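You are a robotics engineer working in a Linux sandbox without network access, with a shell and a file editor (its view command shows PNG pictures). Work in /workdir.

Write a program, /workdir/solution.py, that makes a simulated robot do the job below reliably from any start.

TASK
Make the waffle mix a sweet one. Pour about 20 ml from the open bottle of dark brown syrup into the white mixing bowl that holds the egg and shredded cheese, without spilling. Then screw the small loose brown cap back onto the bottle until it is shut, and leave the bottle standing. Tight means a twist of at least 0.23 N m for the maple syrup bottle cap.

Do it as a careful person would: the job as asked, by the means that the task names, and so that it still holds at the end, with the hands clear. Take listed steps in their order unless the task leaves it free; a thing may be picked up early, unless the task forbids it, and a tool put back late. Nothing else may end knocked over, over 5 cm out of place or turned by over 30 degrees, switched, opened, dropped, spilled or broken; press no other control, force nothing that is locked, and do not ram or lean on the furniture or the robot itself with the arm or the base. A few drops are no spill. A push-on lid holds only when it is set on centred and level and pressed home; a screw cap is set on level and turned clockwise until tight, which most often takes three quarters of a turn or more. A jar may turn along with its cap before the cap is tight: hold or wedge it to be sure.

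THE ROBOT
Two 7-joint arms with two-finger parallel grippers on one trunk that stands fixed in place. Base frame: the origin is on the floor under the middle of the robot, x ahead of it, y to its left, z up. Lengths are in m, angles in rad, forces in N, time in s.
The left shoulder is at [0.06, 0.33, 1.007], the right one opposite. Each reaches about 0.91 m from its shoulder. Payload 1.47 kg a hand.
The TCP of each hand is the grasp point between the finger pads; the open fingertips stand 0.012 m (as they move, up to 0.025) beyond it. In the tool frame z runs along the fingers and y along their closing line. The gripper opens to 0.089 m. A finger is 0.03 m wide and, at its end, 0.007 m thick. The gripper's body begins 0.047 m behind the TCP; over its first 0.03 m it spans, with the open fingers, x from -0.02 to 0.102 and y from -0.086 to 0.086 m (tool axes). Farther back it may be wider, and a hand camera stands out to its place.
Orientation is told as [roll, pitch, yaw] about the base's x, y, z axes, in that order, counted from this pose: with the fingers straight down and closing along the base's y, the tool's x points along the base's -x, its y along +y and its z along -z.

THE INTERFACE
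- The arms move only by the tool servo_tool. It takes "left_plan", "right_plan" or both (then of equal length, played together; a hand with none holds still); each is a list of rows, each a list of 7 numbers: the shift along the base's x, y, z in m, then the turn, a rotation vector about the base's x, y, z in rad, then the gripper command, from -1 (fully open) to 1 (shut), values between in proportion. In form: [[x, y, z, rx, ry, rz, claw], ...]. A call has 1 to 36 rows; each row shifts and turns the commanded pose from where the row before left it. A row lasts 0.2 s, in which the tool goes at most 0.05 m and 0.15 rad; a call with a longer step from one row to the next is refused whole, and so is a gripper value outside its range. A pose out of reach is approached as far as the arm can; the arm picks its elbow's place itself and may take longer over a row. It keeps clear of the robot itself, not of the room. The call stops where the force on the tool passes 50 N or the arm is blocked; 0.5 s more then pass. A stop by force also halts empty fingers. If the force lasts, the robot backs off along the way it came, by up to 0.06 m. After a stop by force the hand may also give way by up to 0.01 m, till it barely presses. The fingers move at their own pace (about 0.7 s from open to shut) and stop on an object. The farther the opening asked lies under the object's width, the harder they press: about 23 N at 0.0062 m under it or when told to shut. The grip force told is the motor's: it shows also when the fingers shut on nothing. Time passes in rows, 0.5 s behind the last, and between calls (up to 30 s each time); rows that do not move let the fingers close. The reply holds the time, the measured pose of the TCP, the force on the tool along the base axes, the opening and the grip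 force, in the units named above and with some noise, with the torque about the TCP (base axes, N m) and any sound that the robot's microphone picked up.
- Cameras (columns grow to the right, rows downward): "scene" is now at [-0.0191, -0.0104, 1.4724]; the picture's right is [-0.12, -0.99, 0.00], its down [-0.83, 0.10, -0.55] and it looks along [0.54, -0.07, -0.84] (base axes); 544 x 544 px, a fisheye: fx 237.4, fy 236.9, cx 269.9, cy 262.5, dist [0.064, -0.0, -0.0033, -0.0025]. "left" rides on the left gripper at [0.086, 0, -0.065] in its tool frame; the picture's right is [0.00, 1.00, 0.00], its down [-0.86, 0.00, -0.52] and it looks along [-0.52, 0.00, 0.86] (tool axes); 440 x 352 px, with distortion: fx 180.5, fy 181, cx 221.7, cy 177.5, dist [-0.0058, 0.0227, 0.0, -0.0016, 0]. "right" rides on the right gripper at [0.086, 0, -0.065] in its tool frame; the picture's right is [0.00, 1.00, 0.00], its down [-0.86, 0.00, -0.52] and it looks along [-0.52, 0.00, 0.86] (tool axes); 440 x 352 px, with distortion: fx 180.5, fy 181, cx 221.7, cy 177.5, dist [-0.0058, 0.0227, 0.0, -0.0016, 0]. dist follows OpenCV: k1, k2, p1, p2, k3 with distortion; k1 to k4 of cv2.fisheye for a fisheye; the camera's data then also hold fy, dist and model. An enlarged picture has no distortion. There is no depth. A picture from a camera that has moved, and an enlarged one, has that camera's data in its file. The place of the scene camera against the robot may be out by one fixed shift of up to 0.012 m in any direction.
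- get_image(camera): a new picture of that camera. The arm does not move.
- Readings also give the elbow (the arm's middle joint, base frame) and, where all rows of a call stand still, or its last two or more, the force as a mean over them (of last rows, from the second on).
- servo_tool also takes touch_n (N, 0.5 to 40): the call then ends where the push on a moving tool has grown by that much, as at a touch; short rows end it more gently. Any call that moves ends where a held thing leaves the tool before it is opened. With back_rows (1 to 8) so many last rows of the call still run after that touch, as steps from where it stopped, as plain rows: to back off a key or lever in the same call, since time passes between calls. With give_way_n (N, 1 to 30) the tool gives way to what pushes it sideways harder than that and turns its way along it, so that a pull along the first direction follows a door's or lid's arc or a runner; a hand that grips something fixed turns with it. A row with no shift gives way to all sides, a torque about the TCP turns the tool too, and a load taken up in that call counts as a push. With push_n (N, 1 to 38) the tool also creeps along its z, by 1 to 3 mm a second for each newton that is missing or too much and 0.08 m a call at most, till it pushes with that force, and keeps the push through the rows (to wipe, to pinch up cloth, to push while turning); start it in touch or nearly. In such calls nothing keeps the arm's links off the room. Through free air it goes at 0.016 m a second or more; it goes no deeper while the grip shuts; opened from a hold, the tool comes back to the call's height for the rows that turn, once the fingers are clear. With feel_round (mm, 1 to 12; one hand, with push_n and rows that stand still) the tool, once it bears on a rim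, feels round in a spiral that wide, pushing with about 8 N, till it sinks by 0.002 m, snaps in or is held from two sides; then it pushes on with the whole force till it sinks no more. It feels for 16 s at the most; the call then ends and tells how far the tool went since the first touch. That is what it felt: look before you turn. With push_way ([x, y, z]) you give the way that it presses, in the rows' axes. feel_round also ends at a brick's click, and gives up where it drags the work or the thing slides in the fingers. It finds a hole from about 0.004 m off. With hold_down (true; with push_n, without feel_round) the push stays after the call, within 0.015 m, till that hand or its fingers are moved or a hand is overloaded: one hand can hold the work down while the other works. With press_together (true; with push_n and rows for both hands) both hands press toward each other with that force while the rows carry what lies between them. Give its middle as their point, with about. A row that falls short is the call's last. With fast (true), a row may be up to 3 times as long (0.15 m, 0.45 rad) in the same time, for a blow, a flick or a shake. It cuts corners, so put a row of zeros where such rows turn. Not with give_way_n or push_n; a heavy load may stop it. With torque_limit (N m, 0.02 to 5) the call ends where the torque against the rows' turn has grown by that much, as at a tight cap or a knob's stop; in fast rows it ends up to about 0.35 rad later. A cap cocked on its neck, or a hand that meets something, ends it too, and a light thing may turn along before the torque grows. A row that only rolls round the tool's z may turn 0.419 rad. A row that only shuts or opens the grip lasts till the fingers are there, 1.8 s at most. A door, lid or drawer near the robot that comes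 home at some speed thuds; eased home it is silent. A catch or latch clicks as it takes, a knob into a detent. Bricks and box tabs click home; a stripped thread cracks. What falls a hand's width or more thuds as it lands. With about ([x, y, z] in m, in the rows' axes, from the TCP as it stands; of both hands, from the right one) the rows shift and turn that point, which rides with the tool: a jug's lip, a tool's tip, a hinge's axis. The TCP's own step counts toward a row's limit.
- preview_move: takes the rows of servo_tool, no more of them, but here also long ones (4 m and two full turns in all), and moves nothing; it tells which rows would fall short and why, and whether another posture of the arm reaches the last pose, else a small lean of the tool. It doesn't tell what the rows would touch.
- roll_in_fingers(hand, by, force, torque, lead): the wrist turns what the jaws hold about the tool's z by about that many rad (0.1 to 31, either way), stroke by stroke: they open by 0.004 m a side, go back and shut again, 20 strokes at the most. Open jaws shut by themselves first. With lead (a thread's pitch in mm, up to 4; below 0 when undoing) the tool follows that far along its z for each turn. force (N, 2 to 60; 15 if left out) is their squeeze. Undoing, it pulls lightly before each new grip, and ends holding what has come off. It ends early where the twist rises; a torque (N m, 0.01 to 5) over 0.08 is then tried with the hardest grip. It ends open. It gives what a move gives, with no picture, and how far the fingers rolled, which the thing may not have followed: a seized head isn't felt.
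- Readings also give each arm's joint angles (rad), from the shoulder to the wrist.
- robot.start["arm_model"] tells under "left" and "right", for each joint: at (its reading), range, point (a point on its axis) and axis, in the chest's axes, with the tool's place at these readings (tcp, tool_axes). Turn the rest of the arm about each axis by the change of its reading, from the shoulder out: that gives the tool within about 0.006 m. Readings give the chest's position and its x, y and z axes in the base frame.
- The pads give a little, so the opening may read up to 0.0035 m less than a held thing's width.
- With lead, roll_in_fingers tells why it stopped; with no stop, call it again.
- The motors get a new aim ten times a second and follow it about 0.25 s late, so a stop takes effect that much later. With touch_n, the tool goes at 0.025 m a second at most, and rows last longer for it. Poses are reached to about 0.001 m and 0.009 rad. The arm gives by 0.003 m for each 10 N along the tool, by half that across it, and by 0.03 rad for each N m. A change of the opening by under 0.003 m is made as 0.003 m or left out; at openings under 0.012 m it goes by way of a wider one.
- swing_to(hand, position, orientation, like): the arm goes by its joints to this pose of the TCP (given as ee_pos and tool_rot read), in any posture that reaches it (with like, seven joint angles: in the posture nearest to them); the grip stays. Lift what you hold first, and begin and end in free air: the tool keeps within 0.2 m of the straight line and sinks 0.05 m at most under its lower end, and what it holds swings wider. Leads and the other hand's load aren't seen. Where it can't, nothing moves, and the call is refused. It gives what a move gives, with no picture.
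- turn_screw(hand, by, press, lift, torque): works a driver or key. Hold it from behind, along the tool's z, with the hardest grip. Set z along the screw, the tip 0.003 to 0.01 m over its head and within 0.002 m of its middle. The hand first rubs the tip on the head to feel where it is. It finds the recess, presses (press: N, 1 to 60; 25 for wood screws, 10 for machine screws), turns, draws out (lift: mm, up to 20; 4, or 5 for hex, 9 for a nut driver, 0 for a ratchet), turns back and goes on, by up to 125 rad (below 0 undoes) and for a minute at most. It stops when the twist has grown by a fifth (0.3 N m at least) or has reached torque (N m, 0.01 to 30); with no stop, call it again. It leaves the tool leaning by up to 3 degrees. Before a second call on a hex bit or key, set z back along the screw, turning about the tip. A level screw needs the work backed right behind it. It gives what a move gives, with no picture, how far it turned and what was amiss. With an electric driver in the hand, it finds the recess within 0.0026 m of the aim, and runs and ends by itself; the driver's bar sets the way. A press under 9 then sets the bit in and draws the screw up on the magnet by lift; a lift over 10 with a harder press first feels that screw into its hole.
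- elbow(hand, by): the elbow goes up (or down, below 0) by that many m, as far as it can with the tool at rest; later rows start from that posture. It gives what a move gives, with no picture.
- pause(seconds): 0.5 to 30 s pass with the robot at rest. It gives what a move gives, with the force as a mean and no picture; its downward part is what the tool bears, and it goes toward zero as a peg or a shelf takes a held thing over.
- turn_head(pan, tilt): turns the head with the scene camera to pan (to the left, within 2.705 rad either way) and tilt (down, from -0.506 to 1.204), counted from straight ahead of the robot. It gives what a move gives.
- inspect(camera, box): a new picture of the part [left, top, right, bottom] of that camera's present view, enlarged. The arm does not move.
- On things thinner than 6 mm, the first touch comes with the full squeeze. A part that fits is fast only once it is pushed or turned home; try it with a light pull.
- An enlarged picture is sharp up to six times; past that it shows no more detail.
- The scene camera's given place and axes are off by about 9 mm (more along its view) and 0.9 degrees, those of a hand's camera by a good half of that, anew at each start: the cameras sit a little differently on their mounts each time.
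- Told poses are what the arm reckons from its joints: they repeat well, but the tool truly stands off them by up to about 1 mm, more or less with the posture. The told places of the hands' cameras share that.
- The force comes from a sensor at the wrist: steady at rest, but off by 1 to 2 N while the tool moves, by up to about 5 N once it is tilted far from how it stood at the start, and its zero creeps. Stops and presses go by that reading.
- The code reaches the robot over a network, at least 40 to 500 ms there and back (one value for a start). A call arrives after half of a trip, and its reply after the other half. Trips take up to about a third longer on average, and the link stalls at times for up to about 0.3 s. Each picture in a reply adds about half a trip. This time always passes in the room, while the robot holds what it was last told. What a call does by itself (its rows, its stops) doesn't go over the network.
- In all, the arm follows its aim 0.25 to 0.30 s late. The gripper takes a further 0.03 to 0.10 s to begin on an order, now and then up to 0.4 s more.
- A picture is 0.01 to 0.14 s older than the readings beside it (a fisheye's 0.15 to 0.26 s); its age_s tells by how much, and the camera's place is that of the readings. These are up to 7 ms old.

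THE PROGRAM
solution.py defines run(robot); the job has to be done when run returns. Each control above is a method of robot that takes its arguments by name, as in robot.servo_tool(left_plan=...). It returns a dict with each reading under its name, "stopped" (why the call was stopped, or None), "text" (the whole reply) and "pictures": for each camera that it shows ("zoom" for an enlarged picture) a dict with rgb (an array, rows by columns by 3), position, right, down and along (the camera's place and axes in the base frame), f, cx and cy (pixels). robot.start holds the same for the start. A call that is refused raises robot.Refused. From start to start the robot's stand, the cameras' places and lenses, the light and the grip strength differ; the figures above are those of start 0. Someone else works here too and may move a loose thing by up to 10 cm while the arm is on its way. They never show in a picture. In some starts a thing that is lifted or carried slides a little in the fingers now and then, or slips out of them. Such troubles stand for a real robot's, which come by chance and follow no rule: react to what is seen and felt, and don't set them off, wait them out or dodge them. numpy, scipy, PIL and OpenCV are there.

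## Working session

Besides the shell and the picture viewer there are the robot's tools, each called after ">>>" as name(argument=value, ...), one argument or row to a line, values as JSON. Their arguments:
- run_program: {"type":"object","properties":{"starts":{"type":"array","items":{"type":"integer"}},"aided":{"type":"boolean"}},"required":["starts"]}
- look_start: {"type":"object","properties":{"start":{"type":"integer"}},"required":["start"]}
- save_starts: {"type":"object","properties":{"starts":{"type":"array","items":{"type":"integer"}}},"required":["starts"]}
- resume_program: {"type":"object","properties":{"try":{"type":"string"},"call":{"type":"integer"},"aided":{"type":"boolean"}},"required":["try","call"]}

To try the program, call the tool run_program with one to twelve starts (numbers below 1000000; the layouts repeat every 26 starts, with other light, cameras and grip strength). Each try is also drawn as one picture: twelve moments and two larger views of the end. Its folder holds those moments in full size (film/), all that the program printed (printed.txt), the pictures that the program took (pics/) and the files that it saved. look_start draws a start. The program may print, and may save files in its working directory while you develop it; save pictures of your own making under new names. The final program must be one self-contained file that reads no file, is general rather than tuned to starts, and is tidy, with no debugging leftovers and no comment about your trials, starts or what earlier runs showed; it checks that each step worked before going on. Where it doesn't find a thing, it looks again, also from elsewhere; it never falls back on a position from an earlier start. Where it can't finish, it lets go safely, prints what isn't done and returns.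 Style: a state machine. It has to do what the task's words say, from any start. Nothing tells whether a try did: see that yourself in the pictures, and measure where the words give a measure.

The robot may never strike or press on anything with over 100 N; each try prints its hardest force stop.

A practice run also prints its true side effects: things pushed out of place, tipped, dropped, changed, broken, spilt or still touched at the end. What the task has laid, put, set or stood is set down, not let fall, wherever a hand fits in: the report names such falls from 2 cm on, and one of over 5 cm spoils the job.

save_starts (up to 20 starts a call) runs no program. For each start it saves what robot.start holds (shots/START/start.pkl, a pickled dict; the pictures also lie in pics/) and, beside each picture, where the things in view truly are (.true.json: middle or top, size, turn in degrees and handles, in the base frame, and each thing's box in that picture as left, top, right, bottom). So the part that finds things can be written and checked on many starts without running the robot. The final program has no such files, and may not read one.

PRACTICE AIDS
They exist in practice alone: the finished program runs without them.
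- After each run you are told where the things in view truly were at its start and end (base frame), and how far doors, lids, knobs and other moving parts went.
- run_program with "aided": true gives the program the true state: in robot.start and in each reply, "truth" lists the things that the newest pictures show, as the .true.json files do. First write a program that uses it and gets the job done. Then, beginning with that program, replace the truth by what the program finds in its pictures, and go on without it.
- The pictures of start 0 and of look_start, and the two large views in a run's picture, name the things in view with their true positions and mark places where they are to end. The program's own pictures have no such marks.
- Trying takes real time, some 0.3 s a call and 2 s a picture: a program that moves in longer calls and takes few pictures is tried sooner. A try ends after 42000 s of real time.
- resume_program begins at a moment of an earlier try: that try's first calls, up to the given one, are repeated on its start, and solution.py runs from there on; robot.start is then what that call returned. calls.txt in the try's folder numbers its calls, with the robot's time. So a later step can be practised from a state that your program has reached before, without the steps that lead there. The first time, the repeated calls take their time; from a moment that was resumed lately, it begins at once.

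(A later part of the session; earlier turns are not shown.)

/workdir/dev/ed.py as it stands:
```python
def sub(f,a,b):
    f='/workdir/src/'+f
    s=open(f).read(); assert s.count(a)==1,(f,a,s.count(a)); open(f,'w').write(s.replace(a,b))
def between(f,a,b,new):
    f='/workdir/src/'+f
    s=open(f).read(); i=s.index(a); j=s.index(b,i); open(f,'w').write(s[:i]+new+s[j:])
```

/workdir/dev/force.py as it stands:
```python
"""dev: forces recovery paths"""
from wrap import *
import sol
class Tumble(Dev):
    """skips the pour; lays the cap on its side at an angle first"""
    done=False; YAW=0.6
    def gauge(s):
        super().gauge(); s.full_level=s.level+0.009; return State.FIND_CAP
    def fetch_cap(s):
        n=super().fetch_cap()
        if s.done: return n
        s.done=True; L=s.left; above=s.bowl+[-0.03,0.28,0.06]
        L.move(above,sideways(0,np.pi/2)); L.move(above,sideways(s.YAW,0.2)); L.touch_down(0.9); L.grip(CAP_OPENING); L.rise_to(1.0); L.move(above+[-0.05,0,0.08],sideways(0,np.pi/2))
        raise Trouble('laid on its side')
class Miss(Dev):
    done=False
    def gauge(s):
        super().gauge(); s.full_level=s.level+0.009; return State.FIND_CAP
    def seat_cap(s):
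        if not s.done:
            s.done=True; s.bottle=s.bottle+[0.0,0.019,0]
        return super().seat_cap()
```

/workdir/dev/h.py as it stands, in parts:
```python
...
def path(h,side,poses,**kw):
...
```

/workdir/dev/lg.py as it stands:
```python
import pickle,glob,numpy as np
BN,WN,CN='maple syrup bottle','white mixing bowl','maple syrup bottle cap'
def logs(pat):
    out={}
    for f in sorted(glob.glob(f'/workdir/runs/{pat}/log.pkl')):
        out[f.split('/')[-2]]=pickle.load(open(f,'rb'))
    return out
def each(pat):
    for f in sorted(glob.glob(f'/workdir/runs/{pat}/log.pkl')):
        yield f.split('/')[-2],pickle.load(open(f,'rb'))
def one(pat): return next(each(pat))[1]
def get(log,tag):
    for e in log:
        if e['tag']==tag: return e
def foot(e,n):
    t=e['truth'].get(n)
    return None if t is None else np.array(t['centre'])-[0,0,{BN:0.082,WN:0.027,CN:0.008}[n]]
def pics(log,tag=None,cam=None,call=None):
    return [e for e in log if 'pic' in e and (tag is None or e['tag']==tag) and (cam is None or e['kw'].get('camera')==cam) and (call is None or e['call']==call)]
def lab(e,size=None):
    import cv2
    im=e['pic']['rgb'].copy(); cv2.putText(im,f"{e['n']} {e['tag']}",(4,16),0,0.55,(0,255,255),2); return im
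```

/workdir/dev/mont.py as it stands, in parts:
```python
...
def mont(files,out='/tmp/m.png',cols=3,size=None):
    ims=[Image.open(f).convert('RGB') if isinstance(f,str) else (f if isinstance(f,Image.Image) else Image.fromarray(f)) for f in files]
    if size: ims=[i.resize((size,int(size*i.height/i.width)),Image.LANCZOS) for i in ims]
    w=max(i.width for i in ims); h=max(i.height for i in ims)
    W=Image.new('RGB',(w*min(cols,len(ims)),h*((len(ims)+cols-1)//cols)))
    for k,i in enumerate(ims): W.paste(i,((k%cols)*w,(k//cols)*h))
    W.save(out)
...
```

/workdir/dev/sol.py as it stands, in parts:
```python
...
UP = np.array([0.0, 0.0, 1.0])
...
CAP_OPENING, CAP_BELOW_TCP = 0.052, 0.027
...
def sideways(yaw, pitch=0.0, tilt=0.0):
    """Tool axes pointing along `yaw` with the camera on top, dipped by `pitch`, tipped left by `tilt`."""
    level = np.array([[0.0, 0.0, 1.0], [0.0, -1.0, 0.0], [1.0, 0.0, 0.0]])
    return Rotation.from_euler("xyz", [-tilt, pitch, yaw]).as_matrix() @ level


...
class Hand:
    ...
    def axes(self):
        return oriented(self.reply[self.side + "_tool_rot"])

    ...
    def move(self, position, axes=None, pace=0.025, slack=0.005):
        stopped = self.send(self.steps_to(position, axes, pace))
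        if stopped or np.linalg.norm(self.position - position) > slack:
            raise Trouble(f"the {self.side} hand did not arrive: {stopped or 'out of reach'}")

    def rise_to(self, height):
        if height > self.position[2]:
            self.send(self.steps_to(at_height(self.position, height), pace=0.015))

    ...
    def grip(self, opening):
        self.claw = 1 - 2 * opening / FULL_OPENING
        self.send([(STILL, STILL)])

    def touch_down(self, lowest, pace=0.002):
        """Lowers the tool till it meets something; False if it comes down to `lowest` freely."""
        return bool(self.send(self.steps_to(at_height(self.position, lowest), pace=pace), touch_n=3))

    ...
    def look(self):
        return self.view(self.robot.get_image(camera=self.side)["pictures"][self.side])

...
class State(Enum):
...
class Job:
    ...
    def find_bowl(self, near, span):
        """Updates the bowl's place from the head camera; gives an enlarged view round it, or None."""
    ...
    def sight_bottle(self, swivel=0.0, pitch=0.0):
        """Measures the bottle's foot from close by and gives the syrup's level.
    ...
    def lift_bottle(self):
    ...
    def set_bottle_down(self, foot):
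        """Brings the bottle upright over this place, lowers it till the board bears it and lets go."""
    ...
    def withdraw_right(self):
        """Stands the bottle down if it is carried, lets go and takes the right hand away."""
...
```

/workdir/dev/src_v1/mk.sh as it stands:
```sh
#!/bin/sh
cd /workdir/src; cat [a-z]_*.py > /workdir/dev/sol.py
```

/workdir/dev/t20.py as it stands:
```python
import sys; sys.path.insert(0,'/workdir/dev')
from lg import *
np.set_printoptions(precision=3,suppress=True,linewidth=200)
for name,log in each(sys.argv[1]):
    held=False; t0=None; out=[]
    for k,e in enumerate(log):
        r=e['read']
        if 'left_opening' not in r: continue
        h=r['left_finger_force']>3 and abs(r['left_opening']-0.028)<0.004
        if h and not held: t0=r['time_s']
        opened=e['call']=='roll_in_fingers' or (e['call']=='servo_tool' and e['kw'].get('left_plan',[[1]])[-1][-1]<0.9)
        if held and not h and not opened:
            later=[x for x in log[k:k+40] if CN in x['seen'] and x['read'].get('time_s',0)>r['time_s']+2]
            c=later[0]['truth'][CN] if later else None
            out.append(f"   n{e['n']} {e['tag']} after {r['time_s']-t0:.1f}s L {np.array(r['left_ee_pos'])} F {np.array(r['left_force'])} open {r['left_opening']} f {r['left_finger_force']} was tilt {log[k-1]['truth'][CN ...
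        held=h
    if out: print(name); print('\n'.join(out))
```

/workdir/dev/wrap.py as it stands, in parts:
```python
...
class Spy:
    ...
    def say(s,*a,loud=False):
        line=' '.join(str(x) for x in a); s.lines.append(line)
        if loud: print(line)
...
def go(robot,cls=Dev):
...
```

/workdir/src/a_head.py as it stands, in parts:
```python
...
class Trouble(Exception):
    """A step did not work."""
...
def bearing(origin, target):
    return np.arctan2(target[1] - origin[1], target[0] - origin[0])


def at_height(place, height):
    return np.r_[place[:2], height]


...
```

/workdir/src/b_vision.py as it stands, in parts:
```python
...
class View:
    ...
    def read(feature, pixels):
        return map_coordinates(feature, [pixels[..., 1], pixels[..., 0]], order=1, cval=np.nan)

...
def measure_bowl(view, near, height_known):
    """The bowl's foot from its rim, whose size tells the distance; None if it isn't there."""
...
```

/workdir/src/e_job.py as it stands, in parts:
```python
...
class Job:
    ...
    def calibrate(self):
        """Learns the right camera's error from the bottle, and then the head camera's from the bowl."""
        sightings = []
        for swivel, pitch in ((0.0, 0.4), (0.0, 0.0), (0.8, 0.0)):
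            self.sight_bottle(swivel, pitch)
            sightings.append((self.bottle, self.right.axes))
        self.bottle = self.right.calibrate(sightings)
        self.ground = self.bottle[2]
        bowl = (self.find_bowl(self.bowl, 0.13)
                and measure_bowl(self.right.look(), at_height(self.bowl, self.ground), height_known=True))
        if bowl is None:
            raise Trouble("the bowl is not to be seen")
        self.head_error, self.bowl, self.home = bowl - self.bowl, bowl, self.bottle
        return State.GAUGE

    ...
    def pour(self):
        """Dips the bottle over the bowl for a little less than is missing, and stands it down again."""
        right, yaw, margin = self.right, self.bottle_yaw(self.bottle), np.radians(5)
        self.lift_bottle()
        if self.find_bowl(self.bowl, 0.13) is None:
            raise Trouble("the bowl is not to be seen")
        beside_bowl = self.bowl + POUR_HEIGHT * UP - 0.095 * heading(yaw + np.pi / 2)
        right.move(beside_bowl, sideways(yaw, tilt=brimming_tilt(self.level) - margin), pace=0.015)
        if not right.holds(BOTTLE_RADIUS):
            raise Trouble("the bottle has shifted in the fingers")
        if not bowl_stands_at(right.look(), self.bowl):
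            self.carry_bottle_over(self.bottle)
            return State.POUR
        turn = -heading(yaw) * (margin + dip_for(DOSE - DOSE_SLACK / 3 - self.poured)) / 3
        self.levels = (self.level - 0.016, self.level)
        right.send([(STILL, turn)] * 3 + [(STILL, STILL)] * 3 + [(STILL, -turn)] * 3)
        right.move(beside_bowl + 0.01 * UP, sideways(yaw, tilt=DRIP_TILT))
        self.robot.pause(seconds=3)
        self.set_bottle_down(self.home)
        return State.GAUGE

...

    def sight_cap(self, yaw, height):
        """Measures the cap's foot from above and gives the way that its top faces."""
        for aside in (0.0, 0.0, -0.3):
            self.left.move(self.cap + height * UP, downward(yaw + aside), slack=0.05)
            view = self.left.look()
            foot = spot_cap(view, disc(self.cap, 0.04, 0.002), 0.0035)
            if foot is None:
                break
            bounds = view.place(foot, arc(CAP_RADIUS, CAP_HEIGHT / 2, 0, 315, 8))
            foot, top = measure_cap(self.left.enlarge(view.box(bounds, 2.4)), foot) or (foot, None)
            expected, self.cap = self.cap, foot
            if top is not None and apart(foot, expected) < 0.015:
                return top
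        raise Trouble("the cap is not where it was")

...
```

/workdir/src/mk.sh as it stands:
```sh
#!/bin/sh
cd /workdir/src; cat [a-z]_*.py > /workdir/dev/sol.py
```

>>> run_program(
  starts=[52,58],
  aided=true,
)

```text
start 52: the program ran to its end; ended at 311 s after 194 calls; force stops 0; side effects: none; picture: runs/031_start52/film.png
truly, at the start (base frame, m): maple syrup bottle middle [0.75, -0.08, 1.016], turned -90.0 degrees; white mixing bowl middle [0.715, 0.069, 0.961], turned -90.0 degrees; maple syrup bottle cap middle [0.68, 0.2, 0.942], turned -90.0 degrees; steel fork middle [0.652, -0.153, 0.942], turned 74.0 degrees
truly, at the end (base frame, m): maple syrup bottle middle [0.75, -0.08, 1.016], turned -93.0 degrees; white mixing bowl middle [0.715, 0.069, 0.961], turned -90.0 degrees; steel fork middle [0.652, -0.153, 0.942], turned 74.0 degrees; maple syrup bottle cap middle [0.75, -0.08, 1.094], turned -62.0 degrees; steel frying pan middle [0.761, -0.587, 0.965], turned -78.0 degrees; steel spoon middle [0.823, -0.149, 0.942], turned 12.0 degrees
truly, parts that move: fourth counter drawer slides from 0 (shut) to 380 (open) mm: 0 at the start, 0 to 0 on the way, 0 at the end; waffle maker lid turns from 0 (shut) to 114 (open) degrees: 114 at the start, 114 to 114 on the way, 114 at the end; waffle maker switch slides from 0 (shut) to 12 (open) mm: 0 at the start, 0 to 0 on the way, 0 at the end; third counter drawer slides from 0 (shut) to 380 (open) mm: 0 at the start, 0 to 0 on the way, 0 at the end
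FETCH_CAP: laid on its side
Poured 19.8 ml.

start 58: the program ran to its end; ended at 271 s after 189 calls; force stops 0; side effects: none; picture: runs/031_start58/film.png
truly, at the start (base frame, m): maple syrup bottle middle [0.75, -0.08, 1.016], turned -90.0 degrees; white mixing bowl middle [0.715, 0.069, 0.961], turned -90.0 degrees; maple syrup bottle cap middle [0.68, 0.2, 0.942], turned -90.0 degrees
truly, at the end (base frame, m): maple syrup bottle middle [0.75, -0.079, 1.016], turned -98.0 degrees; white mixing bowl middle [0.715, 0.069, 0.961], turned -90.0 degrees; steel fork middle [0.652, -0.153, 0.942], turned 74.0 degrees; maple syrup bottle cap middle [0.75, -0.079, 1.094], turned -157.0 degrees; steel frying pan middle [0.761, -0.587, 0.965], turned -78.0 degrees; steel spoon middle [0.823, -0.149, 0.942], turned 12.0 degrees
truly, parts that move: fourth counter drawer slides from 0 (shut) to 380 (open) mm: 0 at the start, 0 to 0 on the way, 0 at the end; waffle maker lid turns from 0 (shut) to 114 (open) degrees: 114 at the start, 114 to 114 on the way, 114 at the end; waffle maker switch slides from 0 (shut) to 12 (open) mm: 0 at the start, 0 to 0 on the way, 0 at the end; third counter drawer slides from 0 (shut) to 380 (open) mm: 0 at the start, 0 to 0 on the way, 0 at the end
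FETCH_CAP: the left hand did not arrive: stopped in row 18 (left hand): the
Poured 19.8 ml.
```

```bash
cd /workdir; for s in 52 58; do sed -n '6,80p' runs/031_start$s/dev.txt | grep -vE '^-- (survey|hold|bring|return|choose|recover|finish|gauge|seat|tight)' | cut -c1-130; echo; done; python3 dev/t20.py '031*'
cat > solution.py <<'EOF'
import sys; sys.path.insert(0,'/workdir/dev')
from force import *
def run(robot): go(robot,Miss)
EOF
```

```text
gauge level 84.9 poured 0.0 [-0.9 -0.6 -0.2]
-- find_cap 23 30.6
-- fetch_cap 29 36.0
CHOOSE_STAND 0 cal L [ 0.3 -4.  -0. ] cap in tool [-0.9  1.1 25.6]
FETCH_CAP: laid on its side
-- find_cap 63 88.4
-- fetch_cap 72 95.3
TIP_CAP 180 cal L [-0.  -3.6 -0. ] cap in tool [-1.2  0.9 25.8]
-- tip_cap 84 108.8
-- find_cap 90 131.0
-- fetch_cap 99 138.3
TIP_CAP 90 cal L [-1.1 -1.7 -0. ] cap in tool [-1.3  0.  19.4]
-- tip_cap 111 155.8
-- find_cap 117 175.7
-- fetch_cap 126 182.8
CHOOSE_STAND 0 cal L [-0.5 -3.4 -0. ] cap in tool [-0.4 -0.  25.2]
stand [-75.3 148.9  -0.2]
hold err [-0.5 -0.3 -0.2]
seat feels 1 [array([-6.9, -3.3, -1.3]), array([-0.1,  0.1, -1.9]), array([  2.2,  -3.8, -11.2])] cap-bottle [  0.  -1. 154.] 1
rolled [(4.416, 3, 'ue asked for'), (0.017, 2, 'ue asked for')] cap-bottle [  1.   0. 151.]
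Poured 19.8 ml.
The cap is tight and the bottle stands in its place.

gauge level 90.7 poured 0.0 [ 1.   0.7 -1.6]
-- find_cap 23 27.2
-- fetch_cap 29 32.4
CHOOSE_STAND 0 cal L [9.2 2.7 0. ] cap in tool [-0.   0.1 26.8]
FETCH_CAP: the left hand did not arrive: stopped in row 18 (left hand): the held thing left the tool; the commanded pose is now th
-- find_cap 58 68.4
-- fetch_cap 67 74.6
TIP_CAP 180 cal L [8.4 2.7 0. ] cap in tool [-0.3  0.7 26.9]
-- tip_cap 79 87.7
-- find_cap 85 109.5
-- fetch_cap 94 116.3
TIP_CAP 90 cal L [ 7.1  5.7 -0. ] cap in tool [-2.8  0.5 20.9]
-- tip_cap 106 133.8
-- find_cap 112 151.7
-- fetch_cap 121 158.2
CHOOSE_STAND 0 cal L [ 8.6  2.8 -0. ] cap in tool [ 0.2 -0.2 26. ]
stand [-75.3 147.2  -1.6]
hold err [ 0.5  0.8 -1.6]
seat feels 1 [array([-7. , -2.4,  1.2]), array([ 0.5, -0.4,  1.1]), array([-1. , -1.8, -8.8])] cap-bottle [ -1.  -1. 154.] 0
rolled [(4.398, 3, 'ue asked for'), (0.017, 2, 'ue asked for')] cap-bottle [  0.   0. 151.]
Poured 19.8 ml.
The cap is tight and the bottle stands in its place.

031_start58
   n42 fetch_cap after 5.6s L [0.685 0.337 0.994] F [-0.2 -0.2  0.3] open 0.0 f 22.2 was tilt 0 -> ([0.674, 0.308, 0.922], 180)
```

>>> run_program(
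  starts=[47,56],
  aided=true,
)

```text
start 47: the program ran to its end; ended at 556 s after 330 calls; force stops 0; side effects: none; picture: runs/032_start47/film.png
truly, at the start (base frame, m): maple syrup bottle middle [0.7, -0.13, 1.016], turned -90.0 degrees; white mixing bowl middle [0.665, 0.019, 0.961], turned -90.0 degrees; maple syrup bottle cap middle [0.63, 0.15, 0.942], turned -90.0 degrees
truly, at the end (base frame, m): maple syrup bottle middle [0.7, -0.13, 1.016], turned -104.0 degrees; white mixing bowl middle [0.665, 0.019, 0.961], turned -90.0 degrees; steel fork middle [0.602, -0.203, 0.942], turned 74.0 degrees; maple syrup bottle cap middle [0.7, -0.13, 1.094], turned 155.0 degrees; steel spoon middle [0.773, -0.2, 0.942], turned 12.0 degrees; wooden chopping board middle [0.721, -0.066, 0.924], turned -90.0 degrees; steel frying pan middle [0.711, -0.637, 0.965], turned -78.0 degrees
truly, parts that move: fourth counter drawer slides from 0 (shut) to 380 (open) mm: 0 at the start, 0 to 0 on the way, 0 at the end; waffle maker lid turns from 0 (shut) to 114 (open) degrees: 114 at the start, 114 to 114 on the way, 114 at the end; waffle maker switch slides from 0 (shut) to 12 (open) mm: 0 at the start, 0 to 0 on the way, 0 at the end; third counter drawer slides from 0 (shut) to 380 (open) mm: 0 at the start, 0 to 0 on the way, 0 at the end
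SEAT_CAP: the left hand did not arrive: stopped in row 17 (left hand): the 
RETURN_BOTTLE: the bottle is not in its place between the fingers
RETURN_BOTTLE: the bottle slipped out of the fingers
FETCH_CAP: the looks from different sides disagree
Poured 19.8 ml.
2 x RETURN_BOTTLE: the bottle slipped out of the

start 56: the program ran to its end; ended at 397 s after 228 calls; force stops 0; side effects: none; picture: runs/032_start56/film.png
truly, at the start (base frame, m): maple syrup bottle middle [0.7, -0.13, 1.016], turned -90.0 degrees; white mixing bowl middle [0.665, 0.019, 0.961], turned -90.0 degrees; maple syrup bottle cap middle [0.63, 0.15, 0.942], turned -90.0 degrees; steel fork middle [0.602, -0.203, 0.942], turned 74.0 degrees
truly, at the end (base frame, m): maple syrup bottle middle [0.703, -0.13, 1.016], turned -103.0 degrees; white mixing bowl middle [0.665, 0.019, 0.961], turned -90.0 degrees; steel fork middle [0.602, -0.203, 0.942], turned 74.0 degrees; maple syrup bottle cap middle [0.703, -0.13, 1.094], turned -124.0 degrees; steel spoon middle [0.773, -0.199, 0.942], turned 12.0 degrees; wooden chopping board middle [0.721, -0.066, 0.924], turned -90.0 degrees; steel frying pan middle [0.711, -0.637, 0.965], turned -78.0 degrees
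truly, parts that move: fourth counter drawer slides from 0 (shut) to 380 (open) mm: 0 at the start, 0 to 0 on the way, 0 at the end; waffle maker lid turns from 0 (shut) to 114 (open) degrees: 114 at the start, 114 to 114 on the way, 114 at the end; waffle maker switch slides from 0 (shut) to 12 (open) mm: 0 at the start, 0 to 0 on the way, 0 at the end; third counter drawer slides from 0 (shut) to 380 (open) mm: 0 at the start, 0 to 0 on the way, 0 at the end
SEAT_CAP: the cap does not go over the neck as it is held
RETURN_BOTTLE: the bottle is not in its place between the fingers
Poured 19.8 ml.
```

```bash
cd /workdir; cp dev/safe_v1.py solution.py; for s in 47 56; do sed -n '6,120p' runs/032_start$s/dev.txt | grep -vE '^--|^stand|^hold|^gauge' | cut -c1-130; echo; done; python3 dev/t20.py '032*'; python3 - <<'EOF'
import sys; sys.path.insert(0,'/workdir/dev')
from lg import *
log=one('030*'); 
for k,t in log[-1]['truth'].items(): print(k,t.get('centre'),t.get('size'))
EOF
```

```text
CHOOSE_STAND 0 cal L [12.8 -5.4 -0.1] cap in tool [-0.4  0.3 26.1]
seat feels 5 [array([-6.6, -3.4, -0.1]), array([0.6, 0.1, 0.1]), array([-1.2, -6.4,  0.2]), array([ 3.3,  2.2, -0.2]), array([ 2.9
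SEAT_CAP: the left hand did not arrive: stopped in row 17 (left hand): the held thing left the tool; the commanded pose is now the
RETURN_BOTTLE: the bottle is not in its place between the fingers
RETURN_BOTTLE: the bottle slipped out of the fingers
RETURN_BOTTLE: the bottle slipped out of the fingers
FETCH_CAP: the looks from different sides disagree
TIP_CAP 90 cal L [11.6 -5.5 -0.1] cap in tool [ 1.5  0.  19.6]
CHOOSE_STAND 0 cal L [12.  -5.  -0.1] cap in tool [ 0.5  0.5 27.1]
seat feels 0 [array([-6.5, -3.3, -0.3]), array([ -0. ,   0.1, -10.2])] cap-bottle [  0.   0. 154.] 0
rolled [(4.154, 3, 'ue asked for'), (0.017, 2, 'ue asked for')] cap-bottle [  1.   0. 151.]
Poured 19.8 ml.
The cap is tight and the bottle stands in its place.

CHOOSE_STAND 0 cal L [10.3  4.   0. ] cap in tool [-0.   0.1 27.6]
seat feels 5 [array([-6.6, -3. , -0.6]), array([ 0.1, -0.3, -0.7]), array([-1.1, -6.6, -0.8]), array([ 3.6,  1.1, -0.4]), array([ 
SEAT_CAP: the cap does not go over the neck as it is held
CHOOSE_STAND 0 cal L [9.7 3.8 0. ] cap in tool [ 1.7 -0.3 27.3]
seat feels 1 [array([-6.2, -3.2,  0.3]), array([-0.2, -0.1,  0.2]), array([-1.8,  0.3, -9.8])] cap-bottle [  0.   1. 154.] 0
rolled [(4.416, 3, 'ue asked for'), (0.017, 2, 'ue asked for')] cap-bottle [  0.   1. 151.]
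RETURN_BOTTLE: the bottle is not in its place between the fingers
Poured 19.8 ml.
The cap is tight and the bottle stands in its place.

032_start47
   n91 seat_cap after 152.8s L [0.617 0.311 1.026] F [-0.5 -0.1 -0.1] open 0.0 f 19.6 was tilt 3 -> ([0.622, 0.294, 0.928], 90)
maple syrup bottle [0.75, -0.08, 1.016] [0.056, 0.056, 0.165]
white mixing bowl [0.715, 0.069, 0.961] [0.165, 0.162, 0.053]
steel fork [0.652, -0.153, 0.942] [0.188, 0.025, 0.016]
wooden chopping board [0.771, -0.016, 0.924] [0.552, 0.365, 0.02]
steel spoon [0.823, -0.149, 0.942] [0.186, 0.04, 0.017]
mini waffle maker [0.87, 0.124, 0.964] [0.124, 0.14, 0.06]
maple syrup bottle cap [0.685, 0.369, 0.922] [0.029, 0.028, 0.016]
fourth counter drawer [0.808, -0.074, 0.758] None
third counter drawer [0.808, 0.375, 0.758] None
waffle maker lid [0.96, 0.185, 1.044] None
side plate [0.972, 0.56, 0.924] [0.2, 0.197, 0.02]
waffle maker cord [1.123, 0.28, 0.936] None
shredded cheese bag [1.012, -0.006, 1.027] None
waffle maker switch [0.822, 0.069, 0.952] None
```

```bash
cd /workdir; cat >> dev/force.py <<'EOF'
CASES={0:((-0.07,0.0,0),(0.085,0.03,0)),1:((0.075,0.0,0),(-0.05,-0.08,0)),2:((-0.01,-0.1,0),(0.0,0.1,0))}
class Moved(Dev):
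    """really moves the bottle and the cap, and leaves the job with the old beliefs"""
    b=c=False
    def __init__(s,robot):
        super().__init__(robot)
        import os
        for k in range(99):
            try: os.mkdir(f'/workdir/dev/case_{k}'); break
            except FileExistsError: pass
        s.db,s.dc=map(np.array,CASES[k%3]); robot.say('case',k%3,loud=True)
    def calibrate(s):
        n=super().calibrate()
        if s.b: return n
        s.b=True; s.level=s.sight_bottle(); target=s.home+s.db
        for _ in range(6):
            try: s.lift_bottle(); s.set_bottle_down(target); break
            except Trouble: s.withdraw_right(); s.sight_bottle()
        s.withdraw_right(); s.level=None; s.bottle=s.home; s.head_error=None; s.right.camera_error=np.zeros(3)
        s.find_bowl(s.bowl,0.13); s.robot.say('== bottle moved')
        return State.CALIBRATE
    def fetch_cap(s):
        n=super().fetch_cap()
        if s.c: return n
        s.c=True; L=s.left; old=s.cap
        L.move(old+s.dc+0.06*UP,slack=0.05); L.touch_down(0.9); L.grip(CAP_OPENING); L.rise_to(1.02); L.camera_error=np.zeros(3)
        s.robot.say('== cap moved',L.position*1000)
        return State.FETCH_CAP
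EOF
rm -rf dev/case_*; cat > solution.py <<'EOF'
import sys; sys.path.insert(0,'/workdir/dev')
from force import *
def run(robot): go(robot,Moved)
EOF
```

```text
(no output)
```

>>> run_program(
  starts=[52,55,54],
  aided=true,
)

```text
start 52: the program ran to its end; ended at 326 s after 342 calls; force stops 0; side effects: none; picture: runs/033_start52/film.png
truly, at the start (base frame, m): maple syrup bottle middle [0.75, -0.08, 1.016], turned -90.0 degrees; white mixing bowl middle [0.715, 0.069, 0.961], turned -90.0 degrees; maple syrup bottle cap middle [0.68, 0.2, 0.942], turned -90.0 degrees; steel fork middle [0.652, -0.153, 0.942], turned 74.0 degrees
truly, at the end (base frame, m): maple syrup bottle middle [0.825, -0.079, 1.016], turned -92.0 degrees; white mixing bowl middle [0.715, 0.069, 0.961], turned -90.0 degrees; steel fork middle [0.652, -0.153, 0.942], turned 74.0 degrees; maple syrup bottle cap middle [0.68, 0.2, 0.942], turned -90.0 degrees; steel frying pan middle [0.761, -0.587, 0.965], turned -78.0 degrees; steel spoon middle [0.823, -0.149, 0.942], turned 12.0 degrees
truly, parts that move: fourth counter drawer slides from 0 (shut) to 380 (open) mm: 0 at the start, 0 to 0 on the way, 0 at the end; waffle maker lid turns from 0 (shut) to 114 (open) degrees: 114 at the start, 114 to 114 on the way, 114 at the end; waffle maker switch slides from 0 (shut) to 12 (open) mm: 0 at the start, 0 to 0 on the way, 0 at the end
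case 1
CALIBRATE: the bowl is not to be seen
Poured 0.0 ml.
Not done: the bowl is not known to have got 20 ml.
Not done: the cap is not screwed on.
13 x CALIBRATE: the bowl is not to be seen

start 55: the program ran to its end; ended at 430 s after 279 calls; force stops 0; side effects: none; picture: runs/033_start55/film.png
truly, at the start (base frame, m): maple syrup bottle middle [0.75, -0.08, 1.016], turned -90.0 degrees; white mixing bowl middle [0.715, 0.069, 0.961], turned -90.0 degrees; maple syrup bottle cap middle [0.68, 0.2, 0.942], turned -90.0 degrees
truly, at the end (base frame, m): maple syrup bottle middle [0.726, -0.181, 1.018], turned -80.0 degrees; white mixing bowl middle [0.715, 0.069, 0.961], turned -90.0 degrees; maple syrup bottle cap middle [0.719, -0.184, 1.096], turned -8.0 degrees; steel fork middle [0.652, -0.153, 0.942], turned 74.0 degrees; steel frying pan middle [0.761, -0.587, 0.965], turned -78.0 degrees; steel spoon middle [0.823, -0.149, 0.942], turned 12.0 degrees
truly, parts that move: fourth counter drawer slides from 0 (shut) to 380 (open) mm: 0 at the start, 0 to 0 on the way, 0 at the end; waffle maker lid turns from 0 (shut) to 114 (open) degrees: 114 at the start, 114 to 114 on the way, 114 at the end; waffle maker switch slides from 0 (shut) to 12 (open) mm: 0 at the start, 0 to 0 on the way, 0 at the end; third counter drawer slides from 0 (shut) to 380 (open) mm: 0 at the start, 0 to 0 on the way, 0 at the end
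case 2
CALIBRATE: the bottle is not where it was
CALIBRATE: the looks from different sides disagree
POUR: the bottle is not in its place between the fingers
FETCH_CAP: the cap is not where it was
Poured 28.8 ml.
Not done: the bowl is not known to have got 20 ml.
2 x CALIBRATE: the looks from different sides dis

start 54: the program ran to its end; ended at 302 s after 241 calls; force stops 0; side effects: none; picture: runs/033_start54/film.png
truly, at the start (base frame, m): maple syrup bottle middle [0.75, -0.13, 1.016], turned -90.0 degrees; white mixing bowl middle [0.715, 0.019, 0.961], turned -90.0 degrees; steel fork middle [0.652, -0.203, 0.942], turned 74.0 degrees
truly, at the end (base frame, m): maple syrup bottle middle [0.697, -0.155, 1.02], turned -94.0 degrees; white mixing bowl middle [0.715, 0.019, 0.961], turned -90.0 degrees; steel fork middle [0.655, -0.204, 0.942], turned 77.0 degrees; steel spoon middle [0.823, -0.199, 0.942], turned 12.0 degrees; maple syrup bottle cap middle [0.68, 0.15, 0.942], turned -90.0 degrees; wooden chopping board middle [0.771, -0.066, 0.924], turned -90.0 degrees; steel frying pan middle [0.761, -0.637, 0.965], turned -78.0 degrees
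truly, parts that move: fourth counter drawer slides from 0 (shut) to 380 (open) mm: 0 at the start, 0 to 0 on the way, 0 at the end; waffle maker lid turns from 0 (shut) to 114 (open) degrees: 114 at the start, 114 to 114 on the way, 114 at the end; waffle maker switch slides from 0 (shut) to 12 (open) mm: 0 at the start, 0 to 0 on the way, 0 at the end
case 0
CALIBRATE: the bottle is not where it was
CALIBRATE: the bottle can't be made out
Poured 0.0 ml.
Not done: the bowl is not known to have got 20 ml.
Not done: the cap is not screwed on.
12 x CALIBRATE: the bottle can't be made out
```

```bash
cd /workdir; cp dev/safe_v1.py solution.py; python3 - <<'EOF'
import sys; sys.path.insert(0,'/workdir/dev')
from lg import *; from mont import mont
log=one('033_start52'); P=[e for e in pics(log,'calibrate') if e['n']>40]
k=[i for i,e in enumerate(P) if e['kw']['camera']=='scene'][:6]
print([(P[i]['n'],P[i]['call']) for i in k],[(e['n'],e['kw']['camera']) for e in P[:20]])
i=[i for i in k if P[i]['call']=='get_image'][0]
l2=one('033_start54'); Q=[e for e in pics(l2,'calibrate') if e['n']>50]
mont([lab(e) for e in (P[i-2],P[i],P[i+1],P[i+2],Q[1],pics(l2,'survey',call='inspect')[-1])],cols=3,size=400)
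EOF
```

```text
[(49, 'get_image'), (50, 'inspect'), (72, 'get_image'), (73, 'inspect'), (98, 'get_image'), (99, 'inspect')] [(41, 'right'), (42, 'right'), (44, 'right'), (45, 'right'), (47, 'right'), (48, 'right'), (49, 'scene'), (50, 'scene'), (51, 'right'), (61, 'right'), (62, 'right'), (64, 'right'), (65, 'right'), (67, 'right'), (68, 'right'), (70, 'right'), (71, 'right'), (72, 'scene'), (73, 'scene'), (74, 'right')]
```

View /tmp/m.png

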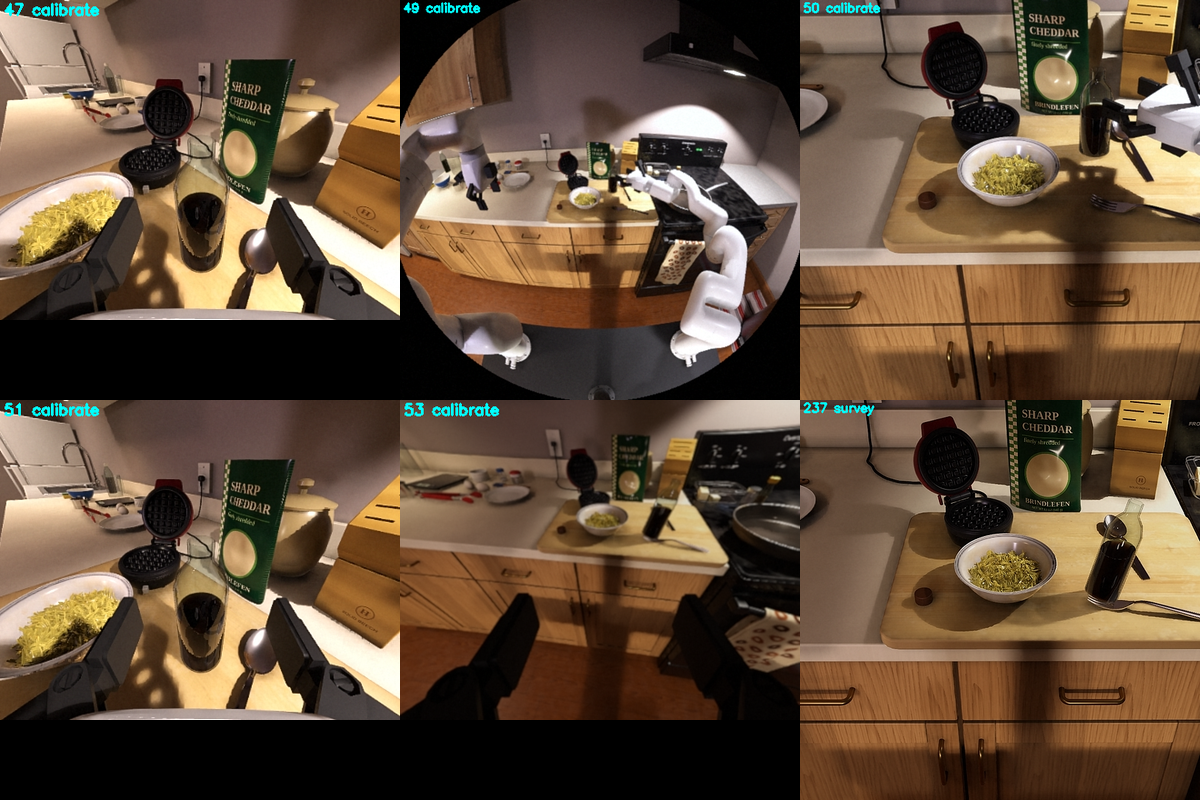

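```bash
cd /workdir; python3 - <<'EOF'
import sys; sys.path.insert(0,'dev')
from ed import *
between('e_job.py',"        bowl = (self.find_bowl(self.bowl, 0.13)","        self.head_error, self.bowl, self.home",'''        if self.find_bowl(self.bowl, 0.13) is None:
            raise Trouble("the bowl is not to be seen")
        bowl = self.sight_bowl()
''')
sub('e_job.py',"    def sight_cap(self",'''    def sight_bowl(self):
        """The bowl's foot as the right camera sees it: from where it is, or else from farther back."""
        right = self.right
        for _ in range(3):
            foot = measure_bowl(right.look(), at_height(self.bowl, self.ground), height_known=True)
            if foot is not None:
                return foot
            farther = right.position - 0.04 * right.axes[:, 2] + 0.03 * UP
            right.move(farther, sideways(bearing(farther, self.bowl) - 0.3), slack=0.03)
        raise Trouble("the bowl can't be measured")

    def sight_cap(self''')
s=open('dev/force.py').read()
s=s.replace("0:((-0.07,0.0,0)","0:((-0.025,-0.035,0)").replace("2:((-0.01,-0.1,0)","2:((0.055,0.055,0)")
open('dev/force.py','w').write(s)
EOF
sh src/mk.sh; rm -rf dev/case_*; cat > solution.py <<'EOF'
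import sys; sys.path.insert(0,'/workdir/dev')
from force import *
def run(robot): go(robot,Moved)
EOF
```

```text
(no output)
```

>>> run_program(
  starts=[52,55,54],
  aided=true,
)

```text
start 52: the program ran to its end; ended at 301 s after 202 calls; force stops 0; side effects: none; picture: runs/034_start52/film.png
truly, at the start (base frame, m): maple syrup bottle middle [0.75, -0.08, 1.016], turned -90.0 degrees; white mixing bowl middle [0.715, 0.069, 0.961], turned -90.0 degrees; maple syrup bottle cap middle [0.68, 0.2, 0.942], turned -90.0 degrees; steel fork middle [0.652, -0.153, 0.942], turned 74.0 degrees
truly, at the end (base frame, m): maple syrup bottle middle [0.726, -0.114, 1.016], turned -91.0 degrees; white mixing bowl middle [0.715, 0.069, 0.961], turned -90.0 degrees; maple syrup bottle cap middle [0.726, -0.114, 1.094], turned 3.0 degrees; steel fork middle [0.652, -0.153, 0.942], turned 74.0 degrees; steel frying pan middle [0.761, -0.587, 0.965], turned -78.0 degrees; steel spoon middle [0.823, -0.149, 0.942], turned 12.0 degrees
truly, parts that move: fourth counter drawer slides from 0 (shut) to 380 (open) mm: 0 at the start, 0 to 0 on the way, 0 at the end; waffle maker lid turns from 0 (shut) to 114 (open) degrees: 114 at the start, 114 to 114 on the way, 114 at the end; waffle maker switch slides from 0 (shut) to 12 (open) mm: 0 at the start, 0 to 0 on the way, 0 at the end; third counter drawer slides from 0 (shut) to 380 (open) mm: 0 at the start, 0 to 0 on the way, 0 at the end
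case 0
FETCH_CAP: the cap is not where it was
Poured 20.0 ml.

start 55: the program ran to its end; ended at 421 s after 316 calls; force stops 0; side effects: none; picture: runs/034_start55/film.png
truly, at the start (base frame, m): maple syrup bottle middle [0.75, -0.08, 1.016], turned -90.0 degrees; white mixing bowl middle [0.715, 0.069, 0.961], turned -90.0 degrees; maple syrup bottle cap middle [0.68, 0.2, 0.942], turned -90.0 degrees
truly, at the end (base frame, m): maple syrup bottle middle [0.818, -0.037, 1.016], turned -68.0 degrees; white mixing bowl middle [0.715, 0.069, 0.961], turned -90.0 degrees; steel fork middle [0.652, -0.153, 0.942], turned 74.0 degrees; maple syrup bottle cap middle [0.68, 0.2, 0.942], turned -90.0 degrees; steel frying pan middle [0.767, -0.604, 0.965], turned -81.0 degrees; steel spoon middle [0.823, -0.149, 0.942], turned 12.0 degrees
truly, parts that move: fourth counter drawer slides from 0 (shut) to 380 (open) mm: 0 at the start, 0 to 0 on the way, 0 at the end; waffle maker lid turns from 0 (shut) to 114 (open) degrees: 114 at the start, 114 to 114 on the way, 114 at the end; waffle maker switch slides from 0 (shut) to 12 (open) mm: 0 at the start, 0 to 0 on the way, 0 at the end
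case 2
CALIBRATE: the right hand did not arrive: out of reach
RECOVER: the right hand did not arrive: out of reach
Poured 0.0 ml.
Not done: the bowl is not known to have got 20 ml.
Not done: the cap is not screwed on.
13 x CALIBRATE: the right hand did not arrive: out

start 54: the program ran to its end; ended at 335 s after 275 calls; force stops 0; side effects: none; picture: runs/034_start54/film.png
truly, at the start (base frame, m): maple syrup bottle middle [0.75, -0.13, 1.016], turned -90.0 degrees; white mixing bowl middle [0.715, 0.019, 0.961], turned -90.0 degrees; steel fork middle [0.652, -0.203, 0.942], turned 74.0 degrees
truly, at the end (base frame, m): maple syrup bottle middle [0.825, -0.129, 1.016], turned -91.0 degrees; white mixing bowl middle [0.715, 0.019, 0.961], turned -90.0 degrees; steel fork middle [0.652, -0.203, 0.942], turned 74.0 degrees; steel spoon middle [0.823, -0.199, 0.942], turned 12.0 degrees; maple syrup bottle cap middle [0.68, 0.15, 0.942], turned -90.0 degrees; wooden chopping board middle [0.771, -0.066, 0.924], turned -90.0 degrees; steel frying pan middle [0.761, -0.637, 0.965], turned -78.0 degrees
truly, parts that move: fourth counter drawer slides from 0 (shut) to 380 (open) mm: 0 at the start, 0 to 0 on the way, 0 at the end; waffle maker lid turns from 0 (shut) to 114 (open) degrees: 114 at the start, 114 to 114 on the way, 114 at the end; waffle maker switch slides from 0 (shut) to 12 (open) mm: 0 at the start, 0 to 0 on the way, 0 at the end
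case 1
CALIBRATE: the bottle can't be measured
CALIBRATE: the bottle can't be made out
CALIBRATE: the right hand did not arrive: out of reach
Poured 0.0 ml.
Not done: the bowl is not known to have got 20 ml.
Not done: the cap is not screwed on.
11 x CALIBRATE: the bottle can't be made out
```

```bash
cd /workdir; cp dev/safe_v1.py solution.py; grep -n -A12 '== bottle' runs/034_start54/dev.txt | cut -c1-100; grep -A8 '== bottle' runs/034_start55/dev.txt | cut -c1-100; python3 - <<'EOF'
import sys; sys.path.insert(0,'/workdir/dev')
from lg import *; from mont import mont; from sol import *
np.set_printoptions(precision=3,suppress=True)
log=one('034_start55'); pan=None
for e in log[25:75]:
    r=e['read']; p=e['truth'].get('steel frying pan',{}).get('centre'); b=e['truth'][BN]['centre']
    if 'right_ee_pos' in r and 'right_plan' in e['kw']: print(e['n'],e['tag'][:4],np.array(r['right_ee_pos']),np.round(r['right_tool_rot'],1),np.array(r['right_elbow']),p,b[:2])
log=one('034_start54'); P=[e for e in pics(log,'calibrate','right') if e['n']>33]
Z=[e for e in P if e['call']=='inspect']; print([e['n'] for e in Z][:14])
S=[e for e in pics(log,'survey',call='inspect')]
mont([lab(e) for e in Z[:7]+[S[1],P[-1]]],cols=5,size=270)
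EOF
```

```text
6:== bottle moved
7--- calibrate 36 51.9
8-CALIBRATE: the bottle can't be measured
9--- recover 57 71.8
10--- survey 62 80.7
11--- calibrate 65 81.9
12-CALIBRATE: the bottle can't be made out
13--- recover 74 92.7
14--- survey 78 100.1
15--- calibrate 81 101.3
16-CALIBRATE: the bottle can't be made out
17--- recover 90 112.7
18--- survey 94 120.0
== bottle moved
-- calibrate 38 62.8
CALIBRATE: the right hand did not arrive: out of reach
-- recover 54 81.7
RECOVER: the right hand did not arrive: out of reach
-- recover 58 86.7
-- survey 63 96.6
-- calibrate 66 97.9
CALIBRATE: the right hand did not arrive: out of reach
26 cali [ 0.748 -0.08   1.02 ] [ 0.6  1.6 -2.5] [ 0.314 -0.452  1.103] [0.761, -0.587, 0.965] [0.75, -0.08]
27 cali [ 0.748 -0.08   1.094] [ 0.4  1.6 -2.7] [ 0.303 -0.453  1.128] [0.761, -0.587, 0.965] [0.75, -0.08]
29 cali [ 0.802 -0.025  1.094] [-2.3  1.6  1.5] [ 0.345 -0.392  1.067] [0.761, -0.587, 0.965] [0.804, -0.024]
30 cali [ 0.803 -0.029  1.036] [2.8 1.5 0.3] [ 0.348 -0.404  0.987] [0.761, -0.587, 0.965] [0.805, -0.027]
31 cali [ 0.807 -0.038  1.049] [2.8 1.5 0.3] [ 0.347 -0.404  0.979] [0.761, -0.587, 0.965] [0.809, -0.037]
32 cali [ 0.805 -0.043  1.059] [2.8 1.5 0.3] [ 0.346 -0.405  0.971] [0.761, -0.587, 0.965] [0.807, -0.041]
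33 cali [ 0.805 -0.044  1.06 ] [2.8 1.5 0.3] [ 0.346 -0.405  0.971] [0.761, -0.587, 0.965] [0.818, -0.037]
34 cali [ 0.805 -0.044  1.06 ] [2.8 1.5 0.3] [ 0.346 -0.405  0.971] [0.761, -0.587, 0.965] [0.818, -0.037]
35 cali [ 0.751 -0.086  1.136] [2.8 1.5 0.3] [ 0.316 -0.482  1.019] [0.761, -0.587, 0.965] [0.818, -0.037]
36 cali [ 0.499 -0.301  1.17 ] [-1.9  1.6  1. ] [ 0.11  -0.623  1.024] [0.761, -0.587, 0.965] [0.818, -0.037]
39 cali [ 0.583 -0.12   1.142] [ 0.   1.4 -2.9] [ 0.245 -0.56   1.05 ] [0.761, -0.587, 0.965] [0.818, -0.037]
42 cali [ 0.745 -0.11   1.063] [ 0.   1.2 -2.3] [ 0.302 -0.502  0.995] [0.761, -0.587, 0.965] [0.818, -0.037]
45 cali [ 0.774 -0.082  1.074] [-0.5  1.6 -2.9] [ 0.322 -0.463  0.957] [0.761, -0.587, 0.965] [0.818, -0.037]
48 cali [ 0.808 -0.097  1.073] [-2.8  1.6  1.8] [ 0.357 -0.333  1.029] [0.761, -0.587, 0.965] [0.818, -0.037]
51 cali [ 0.808 -0.097  1.073] [-2.7  1.6  1.9] [ 0.357 -0.332  1.03 ] [0.761, -0.587, 0.965] [0.818, -0.037]
54 cali [ 0.807 -0.097  1.073] [-2.7  1.6  2. ] [ 0.357 -0.328  1.033] [0.761, -0.587, 0.965] [0.818, -0.037]
57 reco [ 0.807 -0.097  1.073] [-2.7  1.6  1.9] [ 0.357 -0.328  1.033] [0.761, -0.587, 0.965] [0.818, -0.037]
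58 reco [ 0.801 -0.14   1.115] [-2.6  1.6  2. ] [ 0.354 -0.351  1.048] [0.761, -0.587, 0.965] [0.818, -0.037]
61 reco [ 0.8   -0.141  1.115] [-2.7  1.6  1.9] [ 0.354 -0.351  1.048] [0.761, -0.587, 0.965] [0.818, -0.037]
62 reco [ 0.792 -0.199  1.135] [-2.7  1.6  1.9] [ 0.35  -0.37   1.061] [0.767, -0.604, 0.965] [0.818, -0.037]
63 reco [ 0.499 -0.3    1.169] [-2.6  1.6  0.3] [ 0.04  -0.397  1.296] [0.767, -0.604, 0.965] [0.818, -0.037]
67 cali [ 0.656 -0.125  1.14 ] [-0.   1.4 -2.8] [ 0.124 -0.289  1.295] [0.767, -0.604, 0.965] [0.818, -0.037]
70 cali [ 0.746 -0.109  1.055] [ 0.   1.2 -2.3] [ 0.3   -0.27   1.173] [0.767, -0.604, 0.965] [0.818, -0.037]
73 cali [ 0.776 -0.082  1.072] [-0.2  1.6 -2.5] [ 0.321 -0.255  1.129] [0.767, -0.604, 0.965] [0.818, -0.037]
[39, 42, 45, 48, 51, 54, 57, 68, 71, 74, 84, 87, 90, 100]
```

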